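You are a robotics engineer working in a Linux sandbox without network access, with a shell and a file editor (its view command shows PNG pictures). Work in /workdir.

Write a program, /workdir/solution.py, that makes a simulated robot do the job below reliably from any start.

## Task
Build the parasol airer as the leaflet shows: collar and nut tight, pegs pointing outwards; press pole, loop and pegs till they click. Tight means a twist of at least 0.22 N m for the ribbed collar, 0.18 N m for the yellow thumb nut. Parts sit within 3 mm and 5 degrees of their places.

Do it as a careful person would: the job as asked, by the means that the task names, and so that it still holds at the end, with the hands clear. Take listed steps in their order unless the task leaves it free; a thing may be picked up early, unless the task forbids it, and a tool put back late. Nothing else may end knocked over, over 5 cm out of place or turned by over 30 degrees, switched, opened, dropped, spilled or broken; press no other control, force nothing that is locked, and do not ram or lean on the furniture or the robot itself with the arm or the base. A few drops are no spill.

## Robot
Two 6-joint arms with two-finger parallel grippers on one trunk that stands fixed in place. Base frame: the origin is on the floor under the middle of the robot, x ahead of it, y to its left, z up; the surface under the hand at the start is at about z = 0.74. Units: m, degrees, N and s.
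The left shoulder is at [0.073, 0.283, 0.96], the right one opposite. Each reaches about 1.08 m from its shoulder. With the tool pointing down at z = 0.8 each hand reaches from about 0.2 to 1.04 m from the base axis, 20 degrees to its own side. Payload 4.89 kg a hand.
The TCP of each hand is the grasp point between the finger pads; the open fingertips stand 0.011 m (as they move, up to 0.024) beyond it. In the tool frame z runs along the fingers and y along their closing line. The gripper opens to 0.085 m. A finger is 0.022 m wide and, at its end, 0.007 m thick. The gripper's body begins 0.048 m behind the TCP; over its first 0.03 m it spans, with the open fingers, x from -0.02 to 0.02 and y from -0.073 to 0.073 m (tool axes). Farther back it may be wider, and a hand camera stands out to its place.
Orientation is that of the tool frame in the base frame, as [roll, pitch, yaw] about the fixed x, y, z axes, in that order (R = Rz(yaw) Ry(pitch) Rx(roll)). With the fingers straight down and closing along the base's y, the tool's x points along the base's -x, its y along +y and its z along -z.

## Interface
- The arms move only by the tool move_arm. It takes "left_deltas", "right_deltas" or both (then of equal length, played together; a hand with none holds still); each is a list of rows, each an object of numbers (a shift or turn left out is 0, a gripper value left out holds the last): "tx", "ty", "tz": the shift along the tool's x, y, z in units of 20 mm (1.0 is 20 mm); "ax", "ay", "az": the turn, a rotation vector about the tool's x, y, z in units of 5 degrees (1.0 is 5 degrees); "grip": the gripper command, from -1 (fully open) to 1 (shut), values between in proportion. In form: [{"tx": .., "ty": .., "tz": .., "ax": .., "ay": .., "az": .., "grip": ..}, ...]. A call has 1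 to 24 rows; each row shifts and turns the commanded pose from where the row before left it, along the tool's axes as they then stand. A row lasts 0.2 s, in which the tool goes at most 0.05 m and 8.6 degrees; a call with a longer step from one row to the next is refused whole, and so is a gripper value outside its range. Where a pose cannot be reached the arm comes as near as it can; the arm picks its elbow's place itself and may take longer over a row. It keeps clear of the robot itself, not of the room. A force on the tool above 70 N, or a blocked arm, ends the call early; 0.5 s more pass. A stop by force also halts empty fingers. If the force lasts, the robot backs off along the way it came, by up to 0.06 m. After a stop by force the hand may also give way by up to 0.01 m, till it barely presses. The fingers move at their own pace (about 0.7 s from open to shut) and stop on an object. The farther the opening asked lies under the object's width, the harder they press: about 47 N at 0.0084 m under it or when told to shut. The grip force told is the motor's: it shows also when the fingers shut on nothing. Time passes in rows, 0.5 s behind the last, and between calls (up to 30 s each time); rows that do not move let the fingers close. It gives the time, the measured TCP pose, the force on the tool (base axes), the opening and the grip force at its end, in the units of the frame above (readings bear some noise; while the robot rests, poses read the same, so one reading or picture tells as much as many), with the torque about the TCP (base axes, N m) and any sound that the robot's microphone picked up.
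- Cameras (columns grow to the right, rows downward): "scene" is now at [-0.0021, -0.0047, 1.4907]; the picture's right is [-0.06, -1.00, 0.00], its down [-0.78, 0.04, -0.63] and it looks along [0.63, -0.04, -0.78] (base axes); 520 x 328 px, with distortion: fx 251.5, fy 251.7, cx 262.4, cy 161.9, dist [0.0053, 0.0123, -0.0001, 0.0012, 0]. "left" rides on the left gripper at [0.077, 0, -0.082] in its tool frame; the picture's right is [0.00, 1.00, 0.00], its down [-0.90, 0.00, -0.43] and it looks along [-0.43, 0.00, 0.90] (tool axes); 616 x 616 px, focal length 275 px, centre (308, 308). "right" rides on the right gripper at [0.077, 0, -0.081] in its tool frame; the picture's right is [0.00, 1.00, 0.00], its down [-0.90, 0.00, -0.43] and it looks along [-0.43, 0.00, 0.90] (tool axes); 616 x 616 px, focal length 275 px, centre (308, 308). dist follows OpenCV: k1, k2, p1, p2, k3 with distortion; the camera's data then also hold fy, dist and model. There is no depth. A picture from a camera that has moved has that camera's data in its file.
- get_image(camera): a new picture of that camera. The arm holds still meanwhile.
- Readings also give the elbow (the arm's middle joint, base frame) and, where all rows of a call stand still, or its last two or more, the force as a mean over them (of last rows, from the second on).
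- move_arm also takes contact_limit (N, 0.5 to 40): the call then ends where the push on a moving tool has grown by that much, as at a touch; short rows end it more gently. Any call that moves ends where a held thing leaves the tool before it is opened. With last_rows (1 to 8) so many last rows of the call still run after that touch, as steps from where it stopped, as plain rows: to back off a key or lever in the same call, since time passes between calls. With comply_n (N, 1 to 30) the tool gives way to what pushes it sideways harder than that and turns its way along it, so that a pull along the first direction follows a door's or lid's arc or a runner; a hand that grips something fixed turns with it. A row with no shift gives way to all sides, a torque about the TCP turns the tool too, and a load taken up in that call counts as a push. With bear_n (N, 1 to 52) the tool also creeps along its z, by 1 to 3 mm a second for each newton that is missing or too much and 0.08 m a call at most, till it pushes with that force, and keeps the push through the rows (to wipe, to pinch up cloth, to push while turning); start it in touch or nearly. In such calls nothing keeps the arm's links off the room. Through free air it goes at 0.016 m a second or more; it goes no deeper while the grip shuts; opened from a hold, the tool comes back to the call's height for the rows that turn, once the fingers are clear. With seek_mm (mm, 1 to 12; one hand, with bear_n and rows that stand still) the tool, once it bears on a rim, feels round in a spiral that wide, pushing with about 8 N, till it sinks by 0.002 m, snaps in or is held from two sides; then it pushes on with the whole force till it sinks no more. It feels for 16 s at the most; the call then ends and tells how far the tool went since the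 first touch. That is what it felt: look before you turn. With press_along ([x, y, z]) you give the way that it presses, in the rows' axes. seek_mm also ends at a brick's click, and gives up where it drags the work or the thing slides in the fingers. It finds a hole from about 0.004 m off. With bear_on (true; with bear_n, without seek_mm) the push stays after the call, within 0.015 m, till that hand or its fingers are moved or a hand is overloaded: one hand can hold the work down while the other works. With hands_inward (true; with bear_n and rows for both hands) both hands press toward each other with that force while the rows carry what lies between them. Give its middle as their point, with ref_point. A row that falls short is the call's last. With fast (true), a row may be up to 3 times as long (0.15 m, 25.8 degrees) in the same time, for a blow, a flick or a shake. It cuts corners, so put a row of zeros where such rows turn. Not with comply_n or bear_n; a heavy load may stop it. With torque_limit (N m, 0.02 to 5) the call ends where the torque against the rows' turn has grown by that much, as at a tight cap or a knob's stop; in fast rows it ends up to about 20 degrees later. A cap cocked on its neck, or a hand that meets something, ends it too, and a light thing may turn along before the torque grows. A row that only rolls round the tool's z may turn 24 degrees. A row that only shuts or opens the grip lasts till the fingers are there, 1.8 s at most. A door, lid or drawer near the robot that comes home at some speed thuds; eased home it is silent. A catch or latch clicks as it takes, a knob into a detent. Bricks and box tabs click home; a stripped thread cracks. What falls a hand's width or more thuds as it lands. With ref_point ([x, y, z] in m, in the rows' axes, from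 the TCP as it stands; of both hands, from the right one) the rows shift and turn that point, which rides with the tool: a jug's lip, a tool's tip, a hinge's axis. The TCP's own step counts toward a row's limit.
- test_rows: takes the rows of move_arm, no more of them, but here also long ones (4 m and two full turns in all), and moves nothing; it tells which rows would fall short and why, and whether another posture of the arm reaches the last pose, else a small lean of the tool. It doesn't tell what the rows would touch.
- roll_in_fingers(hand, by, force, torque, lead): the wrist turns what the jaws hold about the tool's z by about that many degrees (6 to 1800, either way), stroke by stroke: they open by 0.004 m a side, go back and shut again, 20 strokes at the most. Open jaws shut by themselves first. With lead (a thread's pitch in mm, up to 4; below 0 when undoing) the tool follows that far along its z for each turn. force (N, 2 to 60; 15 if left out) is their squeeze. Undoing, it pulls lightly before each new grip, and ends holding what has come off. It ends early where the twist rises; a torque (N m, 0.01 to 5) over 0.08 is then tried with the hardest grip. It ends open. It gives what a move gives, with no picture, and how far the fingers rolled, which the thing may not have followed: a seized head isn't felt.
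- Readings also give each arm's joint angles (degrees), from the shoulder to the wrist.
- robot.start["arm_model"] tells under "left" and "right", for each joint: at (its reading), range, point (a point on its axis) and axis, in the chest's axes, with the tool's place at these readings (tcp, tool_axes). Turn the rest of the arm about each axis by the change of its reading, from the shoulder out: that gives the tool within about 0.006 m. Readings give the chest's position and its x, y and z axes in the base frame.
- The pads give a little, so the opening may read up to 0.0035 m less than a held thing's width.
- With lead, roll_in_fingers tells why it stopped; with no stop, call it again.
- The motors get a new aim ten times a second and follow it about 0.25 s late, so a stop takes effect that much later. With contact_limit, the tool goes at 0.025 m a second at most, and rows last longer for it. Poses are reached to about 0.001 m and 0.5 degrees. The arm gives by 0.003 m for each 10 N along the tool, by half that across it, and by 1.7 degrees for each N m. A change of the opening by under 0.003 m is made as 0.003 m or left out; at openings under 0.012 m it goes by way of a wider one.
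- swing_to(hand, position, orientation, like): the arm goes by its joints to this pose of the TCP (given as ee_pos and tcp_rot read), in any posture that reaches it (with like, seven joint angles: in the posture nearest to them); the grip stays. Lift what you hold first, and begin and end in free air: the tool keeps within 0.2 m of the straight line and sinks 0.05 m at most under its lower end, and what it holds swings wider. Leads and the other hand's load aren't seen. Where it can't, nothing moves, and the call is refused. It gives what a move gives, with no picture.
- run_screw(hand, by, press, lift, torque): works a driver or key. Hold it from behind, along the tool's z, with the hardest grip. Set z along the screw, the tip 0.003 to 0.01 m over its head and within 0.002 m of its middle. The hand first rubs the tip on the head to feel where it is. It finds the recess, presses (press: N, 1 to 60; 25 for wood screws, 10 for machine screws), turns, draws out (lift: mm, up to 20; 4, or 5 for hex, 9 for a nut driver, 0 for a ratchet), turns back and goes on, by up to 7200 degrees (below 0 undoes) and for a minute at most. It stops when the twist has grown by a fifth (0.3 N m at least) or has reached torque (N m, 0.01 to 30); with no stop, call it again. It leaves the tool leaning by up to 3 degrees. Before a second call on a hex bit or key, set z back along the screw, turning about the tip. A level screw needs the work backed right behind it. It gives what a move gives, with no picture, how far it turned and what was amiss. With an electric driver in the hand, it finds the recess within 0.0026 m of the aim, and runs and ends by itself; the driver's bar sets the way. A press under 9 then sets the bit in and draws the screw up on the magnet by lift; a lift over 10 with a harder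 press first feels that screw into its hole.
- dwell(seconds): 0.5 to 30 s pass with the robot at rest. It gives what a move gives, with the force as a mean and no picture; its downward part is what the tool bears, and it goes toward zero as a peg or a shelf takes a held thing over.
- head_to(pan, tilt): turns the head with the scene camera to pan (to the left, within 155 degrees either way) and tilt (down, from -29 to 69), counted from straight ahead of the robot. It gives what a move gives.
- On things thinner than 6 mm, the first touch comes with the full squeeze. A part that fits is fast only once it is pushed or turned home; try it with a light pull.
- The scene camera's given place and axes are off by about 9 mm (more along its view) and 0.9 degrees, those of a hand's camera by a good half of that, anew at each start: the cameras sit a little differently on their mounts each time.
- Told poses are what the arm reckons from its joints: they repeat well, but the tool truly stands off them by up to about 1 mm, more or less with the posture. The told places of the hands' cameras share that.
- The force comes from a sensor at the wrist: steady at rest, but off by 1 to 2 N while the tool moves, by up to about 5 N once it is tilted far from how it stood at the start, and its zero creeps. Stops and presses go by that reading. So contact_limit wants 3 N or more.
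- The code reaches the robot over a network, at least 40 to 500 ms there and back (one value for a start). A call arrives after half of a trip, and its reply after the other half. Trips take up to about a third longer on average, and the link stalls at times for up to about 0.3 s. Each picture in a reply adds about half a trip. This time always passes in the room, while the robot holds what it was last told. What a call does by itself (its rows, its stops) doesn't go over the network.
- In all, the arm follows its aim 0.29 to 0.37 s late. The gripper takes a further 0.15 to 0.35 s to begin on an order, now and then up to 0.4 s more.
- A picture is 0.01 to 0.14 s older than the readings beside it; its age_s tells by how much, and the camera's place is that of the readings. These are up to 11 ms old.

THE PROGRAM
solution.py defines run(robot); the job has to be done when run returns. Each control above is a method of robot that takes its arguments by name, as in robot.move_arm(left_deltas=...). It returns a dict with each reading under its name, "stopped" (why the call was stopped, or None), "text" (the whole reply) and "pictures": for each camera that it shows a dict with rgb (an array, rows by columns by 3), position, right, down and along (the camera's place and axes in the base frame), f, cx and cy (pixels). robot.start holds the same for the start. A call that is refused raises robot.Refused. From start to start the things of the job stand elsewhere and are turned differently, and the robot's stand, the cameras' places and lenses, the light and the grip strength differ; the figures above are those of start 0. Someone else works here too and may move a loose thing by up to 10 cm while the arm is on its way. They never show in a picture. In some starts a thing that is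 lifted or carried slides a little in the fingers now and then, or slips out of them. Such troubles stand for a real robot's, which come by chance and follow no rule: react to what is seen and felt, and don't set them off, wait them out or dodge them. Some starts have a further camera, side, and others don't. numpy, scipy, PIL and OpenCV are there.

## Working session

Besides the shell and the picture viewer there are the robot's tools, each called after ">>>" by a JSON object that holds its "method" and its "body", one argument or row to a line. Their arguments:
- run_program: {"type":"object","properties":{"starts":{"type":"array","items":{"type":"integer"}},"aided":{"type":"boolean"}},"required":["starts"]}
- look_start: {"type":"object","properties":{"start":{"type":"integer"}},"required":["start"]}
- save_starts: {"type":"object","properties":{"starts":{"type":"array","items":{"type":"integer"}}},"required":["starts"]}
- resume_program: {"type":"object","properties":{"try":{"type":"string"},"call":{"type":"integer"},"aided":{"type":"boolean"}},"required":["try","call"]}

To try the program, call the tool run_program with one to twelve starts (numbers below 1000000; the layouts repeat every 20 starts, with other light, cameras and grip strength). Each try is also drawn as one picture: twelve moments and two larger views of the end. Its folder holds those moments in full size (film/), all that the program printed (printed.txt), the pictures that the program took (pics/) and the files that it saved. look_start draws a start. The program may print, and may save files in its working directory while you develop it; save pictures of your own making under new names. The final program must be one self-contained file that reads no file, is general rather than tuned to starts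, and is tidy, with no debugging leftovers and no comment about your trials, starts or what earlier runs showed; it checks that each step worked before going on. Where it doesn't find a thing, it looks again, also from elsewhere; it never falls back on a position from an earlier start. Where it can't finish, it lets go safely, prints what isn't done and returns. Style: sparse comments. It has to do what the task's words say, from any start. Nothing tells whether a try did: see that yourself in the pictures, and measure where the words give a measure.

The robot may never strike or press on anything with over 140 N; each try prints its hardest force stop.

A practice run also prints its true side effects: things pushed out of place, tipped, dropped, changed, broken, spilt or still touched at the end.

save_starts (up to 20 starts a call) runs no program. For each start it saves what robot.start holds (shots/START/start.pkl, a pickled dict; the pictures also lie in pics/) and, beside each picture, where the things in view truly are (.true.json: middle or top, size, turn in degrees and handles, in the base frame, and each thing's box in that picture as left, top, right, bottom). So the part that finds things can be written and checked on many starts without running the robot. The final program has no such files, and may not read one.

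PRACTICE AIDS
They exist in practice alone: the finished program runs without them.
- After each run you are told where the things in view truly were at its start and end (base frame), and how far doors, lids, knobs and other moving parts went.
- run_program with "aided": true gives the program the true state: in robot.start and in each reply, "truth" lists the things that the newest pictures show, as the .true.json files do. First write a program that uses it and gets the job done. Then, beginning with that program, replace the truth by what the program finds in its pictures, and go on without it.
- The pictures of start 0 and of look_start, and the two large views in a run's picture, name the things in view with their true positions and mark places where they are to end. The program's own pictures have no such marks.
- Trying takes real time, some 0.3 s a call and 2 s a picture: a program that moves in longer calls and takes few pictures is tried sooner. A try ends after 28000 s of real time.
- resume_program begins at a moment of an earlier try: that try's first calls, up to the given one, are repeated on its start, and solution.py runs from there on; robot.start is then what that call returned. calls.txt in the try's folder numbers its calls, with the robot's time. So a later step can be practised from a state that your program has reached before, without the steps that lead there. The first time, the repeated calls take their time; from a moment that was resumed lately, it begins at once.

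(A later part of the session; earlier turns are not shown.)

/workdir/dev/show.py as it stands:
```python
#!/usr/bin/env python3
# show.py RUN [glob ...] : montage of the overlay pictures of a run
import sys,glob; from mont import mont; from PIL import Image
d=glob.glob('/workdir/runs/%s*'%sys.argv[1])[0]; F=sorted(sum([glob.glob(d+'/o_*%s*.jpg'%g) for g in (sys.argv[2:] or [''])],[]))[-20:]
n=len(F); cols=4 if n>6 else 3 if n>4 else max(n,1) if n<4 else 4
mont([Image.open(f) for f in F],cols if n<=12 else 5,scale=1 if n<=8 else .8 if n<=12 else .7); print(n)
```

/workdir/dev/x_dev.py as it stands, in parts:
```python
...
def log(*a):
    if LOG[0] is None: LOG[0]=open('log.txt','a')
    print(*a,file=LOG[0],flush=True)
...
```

```bash
cd /workdir; for s in 41 42 44 53; do echo "== $s"; grep -nE "TROUBLE|^push|^tight" runs/028_start$s/log.txt | sed 's/TROUBLE Trouble//' | cut -c1-110 | awk '{k=$0; sub(/^[0-9]+:/,"",k); if(k==p){n++}else{if(n)print "   x"n+1; n=0; print} p=k}' | head -60; done
```

```text
== 41
99:tight True 0.2
283:push arm (-55.9 264.2 18.5) (0.5 9.2 -92.2) (16.0 -0.6 0.0) left (-79.6 212.8 29.1) (-180.0 -20.0 177.8)
440:tight True 0.0
699:('the left hand did not arrive') 
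== 42
99:tight True 0.1
523:tight True 4.0
528:('the nut is not tight') 
547:tight True 4.0
552:('the nut is not tight') 
571:tight True 4.0
576:('the nut is not tight') 
597:tight True 4.0
602:('the nut is not tight') 
623:tight True 4.0
628:('the nut is not tight') 
649:tight True 4.0
654:('the nut is not tight') 
675:tight True 4.0
680:('the nut is not tight') 
701:tight True 4.0
706:('the nut is not tight') 
727:tight True 4.0
732:('the nut is not tight') 
755:tight True 4.0
760:('the nut is not tight') 
781:tight True 4.0
786:('the nut is not tight') 
807:tight True 4.0
812:('the nut is not tight') 
== 44
95:tight True 1.6
526:tight True 0.0
784:('the peg did not stay in its place') 
   x2
953:('the peg is caught on something') 
   x2
1006:push peg (-102.3 69.9 189.3) (2.5 -4.2 148.1) (28.1 15.3 0.0) left (-179.3 46.1 154.1) (-180.0 0.0 163.5)
1077:('the arm is not where it was') 
1106:push peg (-100.1 72.3 189.2) (0.7 -2.2 151.8) (3.0 15.7 0.0) right (-128.7 13.6 153.5) (-180.0 -0.0 -145.
1137:('the arm is not where it was') 
1176:('the peg is caught on something') 
== 53
99:tight True 0.2
258:('the fingers met something on their way in') 
   x2
492:tight True 0.0
575:('the left hand did not arrive') 
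850:('the peg slipped in the fingers') 
963:('no peg is to be seen') 
980:('the right hand did not arrive') 
1093:('no peg is to be seen') 
   x2
1336:('the left hand did not arrive') 
1469:('no peg is to be seen') 
   x2
1712:('the left hand did not arrive') 
1851:('no peg is to be seen') 
```

```bash
cd /workdir; cat > dev/cut.sh <<'EOF'
#!/bin/bash
# cut.sh RUN 'sed ranges' [width]
sed -n "$2" /workdir/runs/$1/log.txt | sed -E 's/ M\([^)]*\)//; s/position=.*\] ([LR]) p/\1 p/; s/ J\[.*//; s/press_along=\[[^]]*\]//; s/contact_limit=/c/' | cut -c1-${3:-150}
EOF
chmod +x dev/cut.sh; dev/cut.sh 028_start42 '484,552p' 230 | grep -vE "^#[0-9]+ t[0-9]+ n1  R.*g(2|3)[0-9].*/4[0-9]"; for s in 41 44 53; do grep -E "^held nut" -A8 runs/028_start$s/log.txt | grep -m1 height;  grep -E "roll_in" runs/028_start$s/log.txt | sed -E 's/.*lead=([0-9.]+).* p(\([^)]*\)).*fingers rolled: /\1 \2 /' | cut -c1-90; done
```

```text
twist 0.11
#404 t1015 n1  R p(0.0 0.8 236.6) e(-0.2 0.0 4.2) 0.4 F(0 0 9) g7.5/39
twist 0.10
#406 t1016 n1  R p(0.0 0.9 236.6) e(-0.2 0.1 4.2) 0.5 F(-1 1 8) g7.5/39
twist 0.12
#408 t1018 n1  R p(-0.1 0.9 236.6) e(-0.3 0.1 4.2) 0.5 F(-1 0 9) g7.5/39
twist 0.12
#410 t1019 n1  R p(0.0 0.9 236.6) e(-0.2 0.1 4.2) 0.6 F(-1 1 9) g7.5/39
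twist 0.10
#412 t1020 n1  R p(-0.1 0.8 236.6) e(-0.3 0.0 4.2) 0.3 F(0 -0 8) g7.5/39
twist 0.05
#414 t1022 n1  R p(-0.1 0.8 236.5) e(-0.3 0.0 4.1) 0.4 F(-0 -0 8) g7.5/39
#416 t1024 n1  R p(-0.1 0.7 236.6) e(-0.3 -0.1 4.2) 0.5 F(-0 1 1) g45.6/0
#417 t1030 n24  R p(0.2 0.6 231.9) e(0.0 -0.2 -0.5) 0.3 F(-1 1 -0) g45.2/0 
#418 t1031 n1  R p(0.1 0.7 232.1) e(-0.1 -0.1 -0.3) 0.2 F(-1 0 0) g45.2/0 
#419 t1033 n1  R p(0.1 0.7 232.2) e(-0.1 -0.1 -0.2) 0.2 F(-1 0 0) g31.6/39 
twist 0.00
#420 t1034 n1  R p(0.1 0.7 232.2) e(-0.1 -0.1 -0.2) 0.5 F(-1 1 0) g31.3/39 
twist 0.10
#421 t1036 n1  R p(0.1 0.8 232.2) e(-0.1 0.0 -0.2) 0.4 F(-1 0 0) g31.3/38 
twist 0.13
#422 t1037 n1  R p(0.0 0.8 232.2) e(-0.2 0.0 -0.2) 0.4 F(-1 0 1) g31.3/39 
twist 0.15
#423 t1038 n1  R p(0.1 0.6 232.2) e(-0.1 -0.2 -0.2) 0.4 F(0 1 1) g31.3/38 
twist 0.17
#424 t1039 n1  R p(0.0 0.7 232.2) e(-0.2 -0.1 -0.2) 0.4 F(-1 2 0) g31.3/39 
twist 0.20
#425 t1040 n1  R p(0.0 0.8 232.2) e(-0.2 0.0 -0.2) 0.7 F(0 1 -0) g31.3/39 
twist 0.21
#426 t1041 n1  R p(0.0 0.8 232.2) e(-0.2 0.0 -0.2) 0.8 F(1 2 0) g31.3/39 
twist 0.23
#427 t1042 n1  R p(0.0 0.8 232.2) e(-0.2 0.0 -0.2) 0.5 F(-0 1 0) g31.3/39 
twist 0.19
#428 t1044 n1  R p(0.0 0.8 232.2) e(-0.2 0.0 -0.2) 0.6 F(0 2 0) g31.3/39 
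twist 0.29
#429 t1045 n1  R p(0.0 0.9 232.2) e(-0.2 0.1 -0.2) 0.7 F(0 1 1) g31.3/38 
twist 0.32
#430 t1046 n1  R p(-0.1 0.9 232.2) e(-0.3 0.1 -0.2) 1.0 F(0 1 0) g31.3/39 
twist 0.34
tight True 4.0
#431 t1059 roll_in_fingers by=-400 lead=-1.25 torque=0.07 force=20 R p(-0.1 0.9 232.2) e(-0.3 0.1 -0.2) 1.0 F(0 1 0) g47.3/0 fingers rolled: 0.0 | strokes: 2 | stopped: the twist at the wrist rose to the torque asked for
#432 t1060 swing_to R p(-0.1 0.9 232.3) e(-0.3 0.1 -0.1) 1.0 F(-0 1 0) g47.3/0 
#433 t1061 n1  R p(-0.1 0.9 232.3) e(0.0 0.0 0.1) 0.0 F(-0 1 0) g47.3/0 
#434 t1063 n5  R p(-1.1 2.8 282.5) e(0.1 0.4 0.2) 0.0 F(0 2 -0) g47.3/0 
TROUBLE Trouble('the nut is not tight') 
== checkpoint 434 call 434
#435 t1066 n9  R p(-100.4 -420.0 269.7) e(-0.5 0.0 -0.3) 0.2 F(1 1 -1) g47.3/0 
#436 t1069 n9  L p(45.9 1.3 251.3) e(0.7 -0.2 -0.6) 0.5 F(0 1 -0) g85.3/0 
#438 t1071 n5  L p(-73.4 37.5 241.1) e(0.7 0.2 -0.8) 0.6 F(-0 0 0) g85.3/0 
#440 t1074 n7  L p(16.2 73.3 244.8) e(1.1 0.1 0.2) 0.4 F(-0 0 -0) g85.3/0 
#442 t1078 n15  L p(48.0 -58.3 244.1) e(0.8 0.4 -0.5) 0.3 F(0 1 -1) g85.3/0 
#444 t1081 n7  L p(-48.9 -66.5 241.2) e(0.6 0.5 -0.7) 0.3 F(1 0 -0) g85.3/0 
airer (0.4 -0.5 0.0) (-0.0 -0.0 -1.9) 0.35 7265
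#446 t1088 n1  L p(-48.7 -66.5 241.2) e(0.8 0.5 -0.7) 0.2 F(1 0 -0) g45.2/0 
#447 t1090 n7  L p(0.9 -0.6 279.8) e(0.5 -0.4 -0.2) 0.5 F(-0 0 0) g45.2/0 
#448 t1094 n12 c10 L p(1.1 -0.5 229.7) e(0.7 -0.3 -0.3) 0.6 F(-0 0 -1) g45.2/0 
#449 t1107 roll_in_fingers by=1500 lead=1.25 torque=0.07 force=20 L p(0.2 -1.3 230.0) e(-0.2 -1.1 0.0) 0.2 F(0 0 -0) g47.3/0 fingers rolled: 0.0 | strokes: 2 | stopped: the twist at the wrist rose to the torque asked for
#450 t1108 swing_to L p(0.2 -1.3 230.0) e(-0.2 -1.1 0.0) 0.2 F(1 0 -0) g47.3/0 
#451 t1110 n7  L p(0.2 -1.4 230.1) e(0.0 -0.1 0.1) 0.1 F(1 0 -0) g47.3/0 
#452 t1113 n1  L p(0.2 -1.2 230.2) e(0.0 0.1 0.2) 0.1 F(1 0 -0) g31.6/38 
twist 0.01
#453 t1114 n1  L p(0.2 -1.2 230.2) e(0.0 0.1 0.2) 0.7 F(0 -0 -0) g31.3/37 
twist 0.39
tight True 4.0
#454 t1127 roll_in_fingers by=-400 lead=-1.25 torque=0.07 force=20 L p(0.2 -1.2 230.2) e(0.0 0.1 0.2) 0.3 F(0 0 -0) g47.3/0 fingers rolled: 0.0 | strokes: 2 | stopped: the twist at the wrist rose to the torque asked for
#455 t1128 swing_to L p(0.2 -1.2 230.2) e(0.0 0.1 0.2) 0.3 F(0 0 -0) g47.3/0 
#456 t1129 n1  L p(0.2 -1.2 230.2) e(0.0 0.0 0.0) 0.0 F(0 0 -0) g47.3/0 
#457 t1131 n5  L p(0.4 -1.2 280.3) e(0.1 0.1 0.1) 0.0 F(0 1 -1) g47.3/0 
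TROUBLE Trouble('the nut is not tight') 
height 6.6 (-1.2 -0.3)
2 (0.1 0.5 53.6) 1060.0 | strokes: 7
2 (-0.1 0.4 54.1) 9.0 | strokes: 2 | stopped: the twist at the wrist rose to the torque as
1.25 (0.6 0.2 229.8) 860.0 | strokes: 6
1.25 (0.6 -0.5 227.2) 900.0 | strokes: 6
1.25 (0.5 -0.1 227.3) 361.0 | strokes: 5 | stopped: the twist at the wrist rose to the tor
height 6.1 (-0.8 0.1)
2 (-0.0 0.4 56.0) 890.0 | strokes: 6
2 (-0.0 0.6 56.4) 182.0 | strokes: 4 | stopped: the twist at the wrist rose to the torque 
1.25 (0.5 0.1 229.2) 1070.0 | strokes: 7
1.25 (0.4 -0.1 226.5) 900.0 | strokes: 6
1.25 (0.9 0.2 225.6) 181.0 | strokes: 4 | stopped: the twist at the wrist rose to the torq
height 6.0 (-0.0 -0.3)
2 (-0.2 1.5 54.0) 880.0 | strokes: 6
2 (-0.1 1.7 54.1) 181.0 | strokes: 4 | stopped: the twist at the wrist rose to the torque 
1.25 (0.2 1.8 229.3) 1060.0 | strokes: 7
1.25 (0.1 1.2 227.0) 900.0 | strokes: 6
1.25 (0.2 1.2 226.5) 181.0 | strokes: 4 | stopped: the twist at the wrist rose to the torq
```

```bash
cd /workdir; grep -n "^held nut" runs/028_start42/log.txt; dev/cut.sh 028_start42 '420,483p' 200 | sed -n '/^held nut/,$p' | awk '/^twist/{t=t" "$2; next} /n1  R/ && t{l=$0; next} {print} END{print t; print l}'; for s in 41 44 53; do grep -B40 -m2 "^tight" runs/028_start$s/log.txt | awk '/^twist/{printf "%s ",$2} /^tight/{print}'; done
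```

```text
390:held nut (0.6 -0.0 0.6) (0.1 0.2 -0.1) 0.56 101


-0.01 0.26 0.05 0.60 tight True 0.2
0.00 0.11 0.13 0.14 0.15 0.18 0.16 0.16 0.21 0.24 0.27 0.26 0.30 0.31 0.34 tight True 0.0
-0.17 0.49 tight True 1.6
0.00 0.09 0.16 0.19 0.22 0.23 0.26 0.23 0.30 0.27 0.30 0.35 tight True 0.0
0.01 0.36 0.16 0.70 tight True 0.2
-0.01 0.11 0.07 0.10 0.13 0.13 0.11 0.14 0.15 0.17 0.21 0.23 0.25 0.29 0.30 0.34 tight True 0.0
```

```bash
cd /workdir; dev/cut.sh 028_start42 '388,424p' 220 | grep -v "^twist"; dev/cut.sh 028_start41 '84,99p' 200 ;  grep -E "^twist" runs/028_start42/log.txt | head -45 | awk '{printf "%s ",$2}'; cd dev; python3 show.py 028_start42 '*nut*' 444_again; ls ../runs/028_start42/o_* | sed 's/.*o_//' | sort -n | sed -n '30,45p' | tr '\n' ' '
```

```text
#311 t753 n17  R p(34.7 6.6 270.0) e(0.4 -0.1 0.2) 0.2 F(-1 0 0) g31.3/39 
#313 t755 n3  R p(0.3 -0.3 260.1) e(0.3 -0.1 0.3) 0.2 F(0 0 -0) g31.3/39 
held nut (0.6 -0.0 0.6) (0.1 0.2 -0.1) 0.56 101
goal (0.4 -0.0 0.6) (0.0 -0.0 -0.0) 0.50 133
#315 t757 n2  R p(1.2 -0.2 255.4) e(0.3 -0.1 0.0) 0.3 F(-0 1 0) g31.3/38 
#316 t759 n17 c7 R p(0.9 -0.0 248.7) e(0.0 0.1 29.3) 0.3 F(-2 1 0) g31.3/38 row 6 (right hand): TOUCH
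#317 t760 swing_to R p(0.8 -0.0 248.8) e(-0.1 0.1 29.4) 0.3 F(-2 1 -0) g31.3/39 
height 24.4 (-0.2 0.1)
#318 t762 n3 bear_n=10  R p(0.7 -0.1 235.9) e(-0.2 -0.1 -12.8) 0.0 F(-0 1 0) g31.3/39 
#319 t763 swing_to R p(0.7 -0.1 235.8) e(-0.2 -0.1 -12.9) 0.0 F(-0 1 0) g31.3/39 
height 11.4 (-0.3 -0.0)
height 11.4 (-0.3 -0.0)
height 11.4 (-0.3 -0.0)
#320 t764 n1  R p(0.7 -0.1 235.8) e(0.0 0.0 -0.1) 0.0 F(-1 1 1) g41.1/0 
#321 t766 n5  R p(0.5 -0.1 286.3) e(-0.2 0.1 0.5) 0.0 F(-1 1 0) g41.1/0 
after nut (-1.4 -0.0 -2.7) (0.1 -0.4 -0.5) 0.61 107
== checkpoint 322 call 322
#323 t768 n3  R p(0.6 -0.0 287.3) e(0.2 0.2 -0.0) 0.1 F(-0 1 -1) g41.1/0 
#324 t770 n1  R p(0.6 -0.0 287.3) e(0.2 0.2 -0.0) 0.1 F(-0 1 -0) g45.2/0 
#325 t774 n12 c10 R p(0.2 -0.2 237.0) e(-0.2 0.0 -0.3) 0.1 F(-1 0 0) g45.2/0 
#326 t845 roll_in_fingers by=1500 lead=1.25 torque=0.07 force=20 R p(0.4 0.3 234.8) e(0.0 0.5 -2.5) 149.7 F(-1 0 0) g47.6/0 fingers rolled: 1050.0 | strokes: 7
#327 t846 swing_to R p(0.4 0.2 234.7) e(0.0 0.4 -2.6) 149.7 F(-1 0 0) g47.6/0 
#328 t921 roll_in_fingers by=1500 lead=1.25 torque=0.07 force=20 R p(-0.2 -0.4 232.5) e(-0.6 -0.7 -2.3) 0.2 F(0 2 0) g47.6/0 fingers rolled: 900.0 | strokes: 6
#329 t922 swing_to R p(-0.2 -0.4 232.5) e(-0.6 -0.7 -2.3) 0.2 F(-0 1 0) g47.6/0 
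#330 t962 roll_in_fingers by=1500 lead=1.25 torque=0.07 force=20 R p(0.2 0.8 232.4) e(0.4 1.2 -0.1) 164.8 F(-1 1 0) g47.6/0 fingers rolled: 181.0 | strokes: 4 | stopped: the twist at the wrist rose to the torque asked fo
#331 t963 swing_to R p(0.2 0.8 232.4) e(0.4 1.2 -0.1) 164.8 F(-1 0 0) g47.6/0 
#332 t965 n4  R p(0.2 0.9 232.3) e(0.0 0.1 -0.1) 0.4 F(-1 1 1) g47.6/0 
#334 t966 n1  R p(0.4 1.2 237.7) e(0.2 0.4 5.3) 0.5 F(-1 1 10) g7.5/38
#336 t968 n1  R p(0.5 1.3 237.5) e(0.3 0.5 5.1) 0.4 F(0 1 10) g7.5/39
#338 t969 n1  R p(0.6 1.3 237.4) e(0.4 0.5 5.0) 0.6 F(-1 0 10) g7.5/39
#340 t971 n1  R p(0.6 1.3 237.3) e(0.4 0.5 4.9) 0.5 F(-1 0 9) g7.5/38
#342 t972 n1  R p(0.7 1.2 237.2) e(0.5 0.4 4.8) 0.4 F(-1 -1 10) g7.5/39
#78 t167 n1  R p(-0.1 0.8 107.3) e(0.1 0.1 0.4) 0.1 F(0 0 -1) g73.3/0 
#79 t170 n12 c10 R p(-0.0 0.5 57.2) e(0.2 -0.2 0.3) 0.1 F(0 0 0) g73.3/0 
#80 t241 roll_in_fingers by=1500 lead=2 torque=0.07 force=20 R p(0.1 0.5 53.6) e(0.3 -0.2 -3.3) 159.4 F(-0 0 0) g72.9/0 fingers rolled: 1060.0 | strokes: 7
#81 t242 swing_to R p(0.1 0.5 53.6) e(0.3 -0.2 -3.3) 159.4 F(-0 0 0) g72.9/0 
#82 t264 roll_in_fingers by=1500 lead=2 torque=0.07 force=20 R p(-0.1 0.4 54.1) e(-0.2 -0.1 0.5) 161.4 F(-0 0 -0) g72.9/0 fingers rolled: 9.0 | strokes: 2 | stopped: the twist at the wrist rose to the
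#83 t266 swing_to R p(-0.1 0.4 54.1) e(-0.2 -0.1 0.5) 161.4 F(-0 0 0) g72.9/0 
#84 t267 n4  R p(-0.1 0.4 54.1) e(0.0 0.0 0.0) 0.1 F(0 0 0) g72.9/0 
#85 t270 n1  R p(-0.3 0.5 54.3) e(-0.2 0.1 0.2) 0.2 F(-0 0 1) g58.1/39 
twist -0.01
#86 t271 n1  R p(-0.3 0.5 54.3) e(-0.2 0.1 0.2) 0.6 F(0 1 0) g58.1/39 
twist 0.26
#87 t272 n1  R p(-0.3 0.5 54.1) e(-0.2 0.1 0.0) 0.6 F(1 -3 -0) g58.1/39 
twist 0.05
#88 t273 n1  R p(-0.0 0.3 53.8) e(0.1 -0.1 -0.3) 0.9 F(0 2 -0) g58.1/40 
twist 0.60
tight True 0.2
0.32 0.65 0.00 0.12 0.09 0.09 0.06 0.04 0.08 0.11 0.13 0.09 0.09 0.05 0.08 0.12 0.14 0.15 0.12 0.09 0.08 0.09 0.08 0.11 0.14 0.11 0.10 0.06 0.13 0.10 0.14 0.14 0.13 0.13 0.09 0.07 0.11 0.10 0.12 0.12 0.10 0.05 0.00 0.10 0.13 4
196_held_arm.jpg 196_hover_arm.jpg 202_after_arm.jpg 205_pre_arm.jpg 212_held_arm.jpg 212_hover_arm.jpg 218_after_arm.jpg 221_pre_arm.jpg 228_held_arm.jpg 228_hover_arm.jpg 234_after_arm.jpg 238_pre_arm.jpg 245_held_arm.jpg 245_hover_arm.jpg 250_after_arm.jpg 256_arms.jpg 
```

View /workdir/pics/a.png

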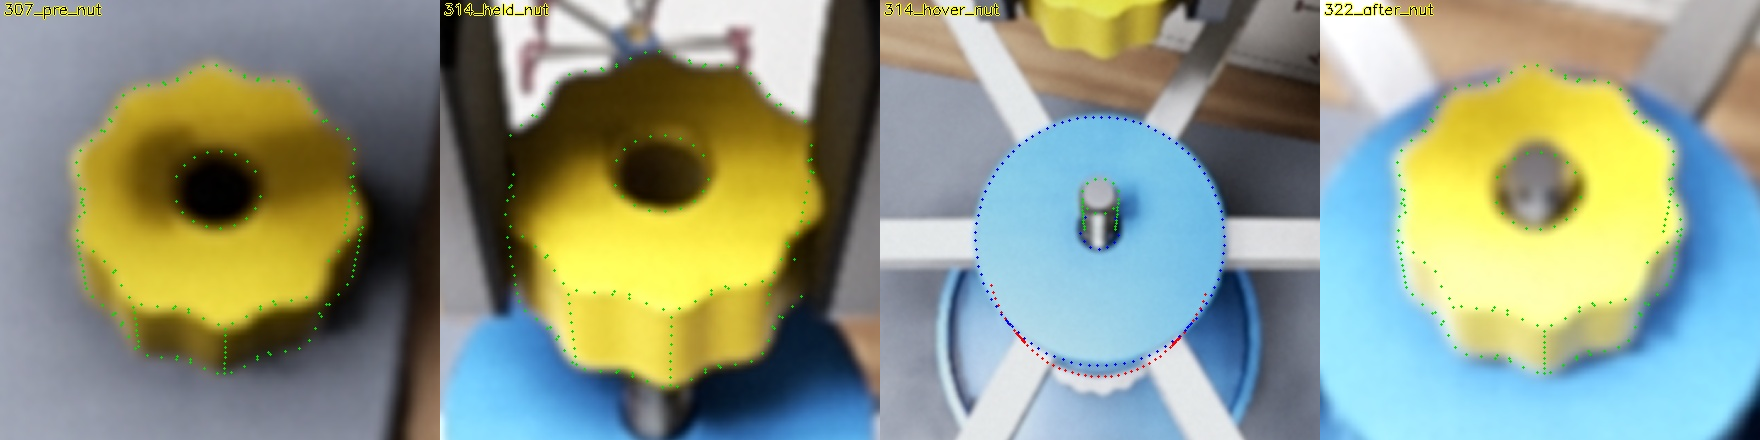

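```bash
cd /workdir; dev/cut.sh 028_start44 '738,784p' 150 | grep -v "g85"; dev/cut.sh 028_start41 '694,699p'; dev/cut.sh 028_start53 '570,575p;836,850p;976,980p' 260
```

```text
#639 t1661 n14  L p(-98.9 -198.9 230.2) e(0.0 0.3 0.3) 0.2 F(-1 -0 -0) g23.1/0 
#640 t1663 n1  L p(-98.9 -198.9 230.1) e(0.0 0.3 0.2) 0.3 F(-1 -0 -0) g27.3/0 
#642 t1666 n3  L p(-95.2 -201.2 197.6) e(0.4 0.5 0.5) 0.2 F(-1 -0 -0) g27.3/0 
taker sees 2 (0.1 1.3 -0.3) (-0.1 0.4 0.3) 0.50
#644 t1670 n11 c10 L p(-75.1 -217.8 167.8) e(-0.2 0.6 0.1) 0.2 F(-1 -0 -1) g27.3/0 
#645 t1672 n1  L p(-74.2 -218.1 167.7) e(0.7 0.3 0.0) 0.3 F(-2 1 -0) g13.2/44 
#646 t1674 n1  R p(-44.9 -265.1 134.0) e(-0.1 -1.3 -0.3) 0.3 F(0 0 -0) g27.3/0 
#647 t1676 n5  R p(-20.4 -286.8 171.9) e(-0.2 -1.0 -0.3) 0.0 F(0 0 -1) g27.3/0 
#648 t1679 n6  R p(-100.2 -420.6 269.6) e(-0.4 -0.5 -0.4) 0.2 F(-0 1 0) g27.3/0 
#649 t1686 n24  L p(-17.9 127.9 317.7) e(-0.2 0.2 -0.5) 0.2 F(-1 0 0) g13.2/44 
#650 t1689 n9  L p(-1.5 166.7 245.5) e(-0.1 0.7 -0.4) 0.2 F(-0 0 -0) g13.2/44 
#652 t1692 n3  L p(-1.5 131.5 235.7) e(0.0 0.5 -0.2) 0.2 F(-1 0 -0) g13.2/43 
held peg (-0.8 0.2 -0.4) (-1.7 5.0 -0.4) 0.35 47
goal (-1.5 0.2 -0.0) (0.0 -0.0 -2.6) 0.34 114
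#654 t1695 n3  L p(-2.9 129.2 230.3) e(0.4 0.2 -0.1) 0.3 F(-0 -0 -1) g13.2/44 
#655 t1697 n9 c7 L p(-2.9 129.0 222.3) e(0.4 0.0 13.9) 0.3 F(-2 -0 1) g13.2/44 row 6 (left hand): TOUCH
#656 t1698 swing_to L p(-2.9 129.0 222.6) e(0.4 0.0 14.2) 0.3 F(-1 -0 0) g13.2/44 
height 9.2 (0.4 0.1)
height 9.2 (0.4 0.1)
#657 t1711 n2 bear_n=10  seek_mm=2.5 L p(1.5 132.3 216.1) e(4.4 3.3 -6.2) 0.9 F(-1 -0 2) g13.2/44 the left tool went since the first touch: [0.0041, 0
#658 t1712 swing_to L p(1.3 132.2 216.5) e(4.2 3.2 -5.8) 0.9 F(-1 -0 0) g13.2/44 
height 3.1 (4.9 3.2)
height 3.1 (4.9 3.2)
#659 t1714 n2  L p(1.3 132.4 215.7) e(-0.2 0.1 2.6) 0.0 F(-1 0 4) g13.2/44 
#661 t1716 n2  L p(1.4 132.7 215.0) e(-0.1 0.4 4.9) 0.1 F(-1 0 9) g13.2/43
#663 t1718 n2  L p(1.7 132.8 214.6) e(0.2 0.5 7.5) 0.2 F(-1 0 14) g13.2/44
#665 t1720 n2  L p(1.9 133.1 214.4) e(0.4 0.8 10.3) 0.4 F(-1 1 17) g13.2/44
#667 t1722 n2  L p(1.9 133.7 212.2) e(0.4 1.4 11.1) 0.5 F(-1 5 21) g13.2/44
#669 t1724 n2  L p(2.2 134.6 210.4) e(0.7 2.3 12.3) 0.7 F(-2 7 23) g13.2/44
#671 t1726 n2  L p(2.5 134.4 209.4) e(1.0 2.1 14.3) 0.8 F(-2 8 25) g13.2/44
#673 t1728 n2  L p(2.5 134.4 208.9) e(1.0 2.1 16.8) 1.1 F(-1 7 30) g13.2/44
#675 t1730 n2  L p(2.5 134.5 209.3) e(1.0 2.2 20.2) 1.4 F(-2 8 37) g13.2/44
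#677 t1732 n2  L p(2.6 134.6 209.4) e(1.1 2.3 23.3) 1.5 F(-3 9 41) g13.2/44
#679 t1734 n2  L p(2.8 134.6 209.1) e(1.3 2.3 26.0) 1.7 F(-4 10 46) g13.2/44
#681 t1736 n2  L p(3.1 135.1 208.8) e(1.6 2.8 28.7) 1.9 F(-5 10 52) g13.2/44
#682 t1738 swing_to L p(3.1 134.1 210.7) e(1.6 1.8 30.6) 2.0 F(-1 -2 4) g13.2/44 
held peg (-0.1 -0.2 -0.5) (-3.4 20.0 -1.5) 0.30 97
height -0.8 (7.1 1.8)
#684 t1742 n1  L p(3.0 134.2 211.5) e(-0.1 -0.9 2.7) 0.3 F(-1 -0 -1) g23.1/0 heard: thud
#685 t1744 n5  L p(-0.7 130.9 261.2) e(0.3 -0.2 -0.0) 0.0 F(-1 -0 -1) g23.5/0 
after peg (-0.2 2.5 -0.1) (-0.1 0.0 0.2) 0.16 104
#687 t1748 n7  L p(46.0 139.9 262.8) e(0.0 0.2 -0.7) 0.2 F(-0 0 -0) g23.1/0 
after peg (0.0 0.0 0.0) (0.0 -0.0 0.0) 0.07 428
TROUBLE Trouble('the peg did not stay in its place') 
#572 t1425 n4  R p(-39.8 -268.1 127.7) e(0.3 -0.6 0.1) 0.1 F(-2 1 0) g12.9/40 
held peg (-0.5 0.1 0.6) (0.5 0.4 -0.6) 0.60 141
#575 t1429 n12  L p(-88.4 -204.6 244.0) e(2.2 -0.2 3.6) 0.6 F(0 0 -0) g26.6/0
#577 t1431 n3  L p(-88.3 -204.5 244.0) e(2.3 -0.1 3.6) 0.6 F(0 0 -1) g26.6/0
#578 t1432 swing_to L p(-88.3 -204.5 244.0) e(2.3 -0.1 3.6) 0.6 F(0 -0 -1) g26.6/0 
TROUBLE Trouble('the left hand did not arrive') 
held loop (1.8 -0.4 -1.1) (2.2 1.1 1.6) 0.62 119
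#459 t1288 n8  L p(3.8 287.8 160.5) e(-0.3 0.1 0.2) 0.3 F(-1 3 -2) g19.7/0 
#461 t1290 n4  L p(-25.9 265.5 171.9) e(0.1 0.6 0.1) 0.2 F(-1 1 -2) g19.7/0 heard: thud | row 4 (right hand): the held thing left the tool; the commanded pose is now the measured one
#462 t1291 swing_to L p(-25.8 265.5 171.9) e(0.2 0.6 0.1) 0.1 F(-0 1 -2) g19.7/0 
#463 t1293 swing_to L p(-25.8 265.5 171.9) e(0.1 0.0 0.0) 0.1 F(-0 1 -2) g19.7/0 
TROUBLE Trouble('the left hand did not arrive') 
#709 t1756 n1  R p(-111.8 67.5 212.8) e(0.0 0.0 -0.1) 0.1 F(-1 1 -1) g23.5/0 
#710 t1759 n5  R p(-111.7 67.5 262.7) e(0.2 0.4 -0.1) 0.0 F(-1 1 -1) g23.5/0 
== checkpoint 710 call 710
urgent []
plan peg (-129.4 138.5 15.6) (80.8 -1.1 -106.9) left 0.63 w29 o45 (-142.4 134.5 31.4) (-178.8 20.0 163.5) | left -1.37 w29 o45 (-156.2 -174.3 33.5) (-180.0 19.7 150.1)
#711 t1763 n10  R p(-100.4 -420.4 270.6) e(0.1 -0.5 0.6) 0.3 F(-0 1 -1) g23.5/0 
#712 t1766 n8  L p(-157.4 141.2 78.9) e(0.9 0.7 0.4) 0.2 F(-0 1 -1) g26.9/0 
#713 t1768 n1  L p(-157.3 141.4 78.8) e(1.0 0.9 0.3) 0.2 F(-1 1 -1) g45.6/0 
pre peg (-0.2 -0.7 -0.1) (0.8 -0.3 -0.3) 0.65 135
#715 t1772 n12 c10 L p(-140.5 134.7 31.6) e(1.8 0.5 0.2) 0.2 F(-1 0 -2) g45.6/0 
#716 t1774 n1  L p(-140.5 134.9 31.6) e(1.8 0.7 0.2) 0.2 F(-0 0 -2) g29.5/41 
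#717 t1777 n7 c12 L p(-140.8 134.8 63.7) e(1.5 0.6 0.3) 0.2 F(-1 0 -2) g29.5/41 
#718 t1780 n19  L p(-197.8 -73.5 126.6) e(-41.4 100.6 61.0) 6.5 F(-0 0 -1) g0.0/30 heard: thud | row 11 (left hand): the held thing left the tool; the commanded pose is now the measured one
#719 t1782 swing_to L p(-197.7 -73.5 126.6) e(-41.3 100.6 61.0) 6.6 F(-0 0 -1) g0.0/30 
TROUBLE Trouble('the peg slipped in the fingers') 
found peg []
#896 t2162 n8  R p(-103.0 -416.7 269.7) e(-2.5 3.2 -0.3) 0.4 F(-1 1 -2) g85.2/0
#898 t2164 n3  R p(-103.2 -416.9 269.6) e(-2.7 3.0 -0.4) 0.5 F(-1 1 -1) g85.2/0
#899 t2166 swing_to R p(-103.2 -416.9 269.6) e(-2.7 3.0 -0.4) 0.5 F(-1 1 -1) g85.2/0 
TROUBLE Trouble('the right hand did not arrive') 
```

```bash
cd /workdir; dev/cut.sh 028_start41 '1,697p' 130 | grep -E " L p|left the|TOUCH" | tail -22; echo; dev/cut.sh 028_start53 '1,978p' 130 | grep -E " R p|left the|TOUCH" | tail -32 | awk 'NR<=8 || NR%3==0'
```

```text
#468 t1232 n9 c7 R p(-4.1 -132.9 220.8) e(0.5 0.7 13.7) 0.0 F(-1 1 0) g13.3/40 row 6 (right hand): TOUCH
#489 t1276 n6  L p(-193.0 361.8 84.5) e(-0.2 0.2 0.0) 0.3 F(1 -0 -1) g15.9/0 
#490 t1278 n1  L p(-192.9 361.8 84.5) e(-0.1 0.2 0.0) 0.3 F(1 -0 -1) g28.9/0 
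#492 t1282 n12 c10 L p(-193.7 362.8 35.0) e(0.3 0.4 0.7) 0.3 F(-0 -0 -0) g28.9/0 
#493 t1284 n1  L p(-193.8 362.8 35.0) e(0.2 0.4 0.7) 0.3 F(-0 0 0) g12.9/40 
#494 t1286 n7 c12 L p(-193.9 362.8 66.6) e(0.1 0.4 0.3) 0.3 F(0 0 -1) g12.9/40 
#495 t1290 n15  L p(-33.4 251.6 135.9) e(-0.0 0.1 0.4) 0.2 F(1 0 -1) g12.9/40 
#504 t1306 n1  L p(-33.7 251.8 135.6) e(-0.3 0.3 0.1) 0.1 F(1 -0 -2) g27.4/0 
#505 t1308 n5  L p(-8.4 273.5 173.9) e(0.1 0.7 0.6) 0.0 F(1 -1 -3) g27.4/0 
#506 t1310 n6  L p(-100.6 419.9 270.7) e(0.1 0.1 0.7) 0.2 F(-0 -1 -0) g27.4/0 
#512 t1324 n9 c7 R p(-113.3 -67.5 220.2) e(-0.7 0.3 8.3) 0.1 F(1 0 2) g13.3/40 row 9 (right hand): TOUCH
#525 t1343 n7  L p(34.2 380.6 81.3) e(-0.1 -0.2 0.5) 0.2 F(0 0 0) g27.4/0 
#527 t1347 n12 c10 L p(35.8 381.8 31.7) e(0.2 -0.0 1.0) 0.2 F(0 -1 0) g27.4/0 
#528 t1349 n1  L p(35.6 382.6 31.5) e(-0.0 0.8 0.8) 0.2 F(-0 -1 0) g12.9/40 
#529 t1352 n7 c12 L p(35.7 382.7 63.4) e(0.1 0.9 0.7) 0.2 F(1 -0 -1) g12.9/40 
#530 t1354 n7  L p(-40.4 260.3 135.2) e(1.2 0.1 1.0) 0.2 F(1 -0 -2) g12.9/40 
#539 t1369 n1  L p(-40.4 260.7 135.3) e(1.2 0.5 1.1) 0.1 F(1 -1 -2) g26.6/0 
#540 t1371 n6  L p(-26.8 290.0 174.6) e(0.3 0.6 0.6) 0.0 F(1 -1 -2) g26.6/0 
#541 t1374 n7  L p(-100.4 420.2 270.7) e(0.3 0.4 0.7) 0.5 F(0 -2 -1) g26.6/0 
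#547 t1385 n9 c7 R p(-104.3 64.1 221.5) e(0.5 -0.1 11.6) 0.2 F(0 0 2) g13.3/40 row 7 (right hand): TOUCH
#575 t1429 n12  L p(-88.4 -204.6 244.0) e(2.2 -0.2 3.6) 0.6 F(0 0 -0) g26.6/0
#577 t1431 n3  L p(-88.3 -204.5 244.0) e(2.3 -0.1 3.6) 0.6 F(0 0 -1) g26.6/0

#823 t2014 n7  R p(-80.3 -44.4 206.4) e(1.7 0.6 0.1) 0.3 F(-1 -0 -2) g85.2/0 
#825 t2028 n12  R p(1.9 -276.4 157.4) e(0.3 0.3 0.1) 0.2 F(-1 1 -1) g85.2/0 
#827 t2031 n5  R p(-69.5 -237.8 164.4) e(0.6 1.2 0.5) 0.6 F(-2 2 0) g85.2/0 
#829 t2034 n7  R p(-22.2 -218.9 208.7) e(0.8 1.5 0.6) 0.3 F(-1 2 -1) g85.2/0 
#831 t2039 n15  R p(-41.7 -280.7 164.6) e(0.6 1.0 -0.2) 0.5 F(-1 0 -2) g85.2/0 
#833 t2042 n7  R p(-73.6 -274.3 164.1) e(0.8 1.5 0.2) 0.4 F(-1 0 -1) g85.2/0 
#835 t2050 n7  R p(2.2 -546.3 157.9) e(-1.6 0.8 0.6) 0.4 F(-1 2 -1) g85.2/0 
#837 t2053 n5  R p(-78.5 -535.7 163.7) e(-1.8 1.7 -0.2) 0.5 F(-2 1 -0) g85.2/0 
#838 t2055 n3  R p(-78.2 -535.7 163.9) e(-1.5 1.7 -0.0) 0.4 F(-2 1 -0) g85.2/0 
#843 t2064 n3  R p(-37.4 -566.0 164.7) e(-2.0 1.5 -0.1) 0.5 F(-1 1 -2) g85.2/0 
#850 t2076 n3  R p(-103.5 -618.0 270.0) e(-2.8 1.9 0.0) 0.3 F(-1 1 -1) g85.2/0
#866 t2107 n7  R p(101.3 -275.9 165.3) e(-0.4 1.1 0.5) 0.6 F(-1 2 0) g85.2/0 
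#873 t2123 n8  R p(-115.2 -89.4 256.8) e(0.6 3.1 -0.3) 0.7 F(-0 1 -1) g85.2/0
#880 t2131 n3  R p(-188.8 -71.7 163.6) e(0.9 3.2 -0.3) 0.5 F(-2 2 -0) g85.2/0
#887 t2142 n15  R p(-140.2 -128.3 208.1) e(0.4 3.0 -0.0) 0.6 F(-1 0 -2) g85.2/0 
#893 t2149 n3  R p(-183.9 -108.2 163.3) e(0.3 3.4 -0.6) 0.4 F(-1 0 -2) g85.2/0
```

```bash
cd /workdir/dev; ls ../runs/028_start44/o_* | sed 's/.*o_//;s/.jpg//' | sort -n | awk '$1+0>600' | head -30 | tr '\n' ' '; grep -E "^(held peg|goal|taker|height)" ../runs/028_start44/log.txt | uniq | tail -42; python3 show.py 028_start44 '63*' '64*' '65*' '68*'
```

```text
601_take 601_take0 611_held_peg 611_hover_peg 633_pre_peg 638_held_peg 643_take 643_take0 653_held_peg 653_hover_peg 683_held_peg 686_after_peg 693_after_peg 703_again 706_pre_peg 711_held_peg 717_take 717_take0 727_held_peg 727_hover_peg 746_pre_peg 765_again 768_pre_peg 773_held_peg 778_take 778_take0 787_held_peg 787_hover_peg 811_held_peg 815_after_peg height 0.0 (2.4 -1.3)
held peg (0.8 0.2 -0.8) (-0.0 0.3 -0.8) 0.62 121
taker sees 2 (0.1 1.3 -0.3) (-0.1 0.4 0.3) 0.50
held peg (-0.8 0.2 -0.4) (-1.7 5.0 -0.4) 0.35 47
goal (-1.5 0.2 -0.0) (0.0 -0.0 -2.6) 0.34 114
height 9.2 (0.4 0.1)
height 3.1 (4.9 3.2)
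held peg (-0.1 -0.2 -0.5) (-3.4 20.0 -1.5) 0.30 97
height -0.8 (7.1 1.8)
held peg (0.9 0.0 0.6) (-0.3 -3.9 1.2) 0.73 81
taker sees 2 (-0.2 -0.6 -0.7) (-3.0 0.9 0.7) 0.75
held peg (-2.2 0.0 0.3) (-0.1 -0.3 -0.2) 0.51 50
goal (3.6 0.1 0.1) (0.0 0.0 2.3) 0.69 113
height 5.0 (-1.8 -0.4)
height -0.4 (-0.9 -0.5)
held peg (1.7 -0.0 0.5) (0.1 1.7 -0.1) 0.55 74
taker sees 2 (0.8 1.3 -1.3) (1.4 0.6 -0.2) 0.71
held peg (-0.8 0.0 1.7) (-0.0 -0.7 -0.6) 0.61 48
goal (1.5 0.3 -0.1) (0.0 -0.0 -0.1) 0.63 115
height 5.8 (-0.2 0.4)
held peg (-2.6 -0.3 -1.9) (2.1 0.9 -0.2) 0.61 34
height -4.3 (-0.9 3.4)
held peg (-2.5 2.1 2.2) (-4.1 -3.4 11.7) 0.43 105
taker sees 2 (1.5 0.4 0.7) (-0.4 0.3 0.3) 0.49
held peg (0.0 0.1 -0.1) (-1.3 -9.9 -1.7) 0.46 63
goal (-0.5 -0.1 0.0) (-0.0 0.0 -3.5) 0.22 118
held peg (-1.2 0.1 1.8) (-0.6 2.5 -0.4) 0.55 152
goal (0.5 2.5 0.0) (-0.0 0.0 -0.8) 0.21 82
held peg (0.7 1.4 2.4) (3.3 -0.6 -4.9) 0.56 186
taker sees 2 (2.0 -0.6 0.8) (0.6 0.1 -0.0) 0.54
held peg (-0.8 -0.2 2.0) (-0.1 -0.5 -1.0) 0.55 100
goal (1.2 -1.8 0.1) (0.0 -0.0 -1.7) 0.56 66
height 10.5 (-2.1 -0.5)
height 5.1 (1.4 -0.2)
height -0.4 (1.7 -0.2)
held peg (-1.7 -0.5 -0.6) (7.2 -0.9 -6.1) 0.32 141
taker sees 2 (0.6 4.6 0.2) (1.6 1.1 -5.5) 0.31
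held peg (-0.1 -0.7 1.4) (-2.5 0.9 -7.3) 0.70 145
goal (-3.0 0.2 -0.0) (-0.0 0.0 1.9) 0.69 86
height 9.2 (2.6 -0.0)
height 3.4 (-1.0 0.6)
height -1.9 (-0.4 3.2)
15
```

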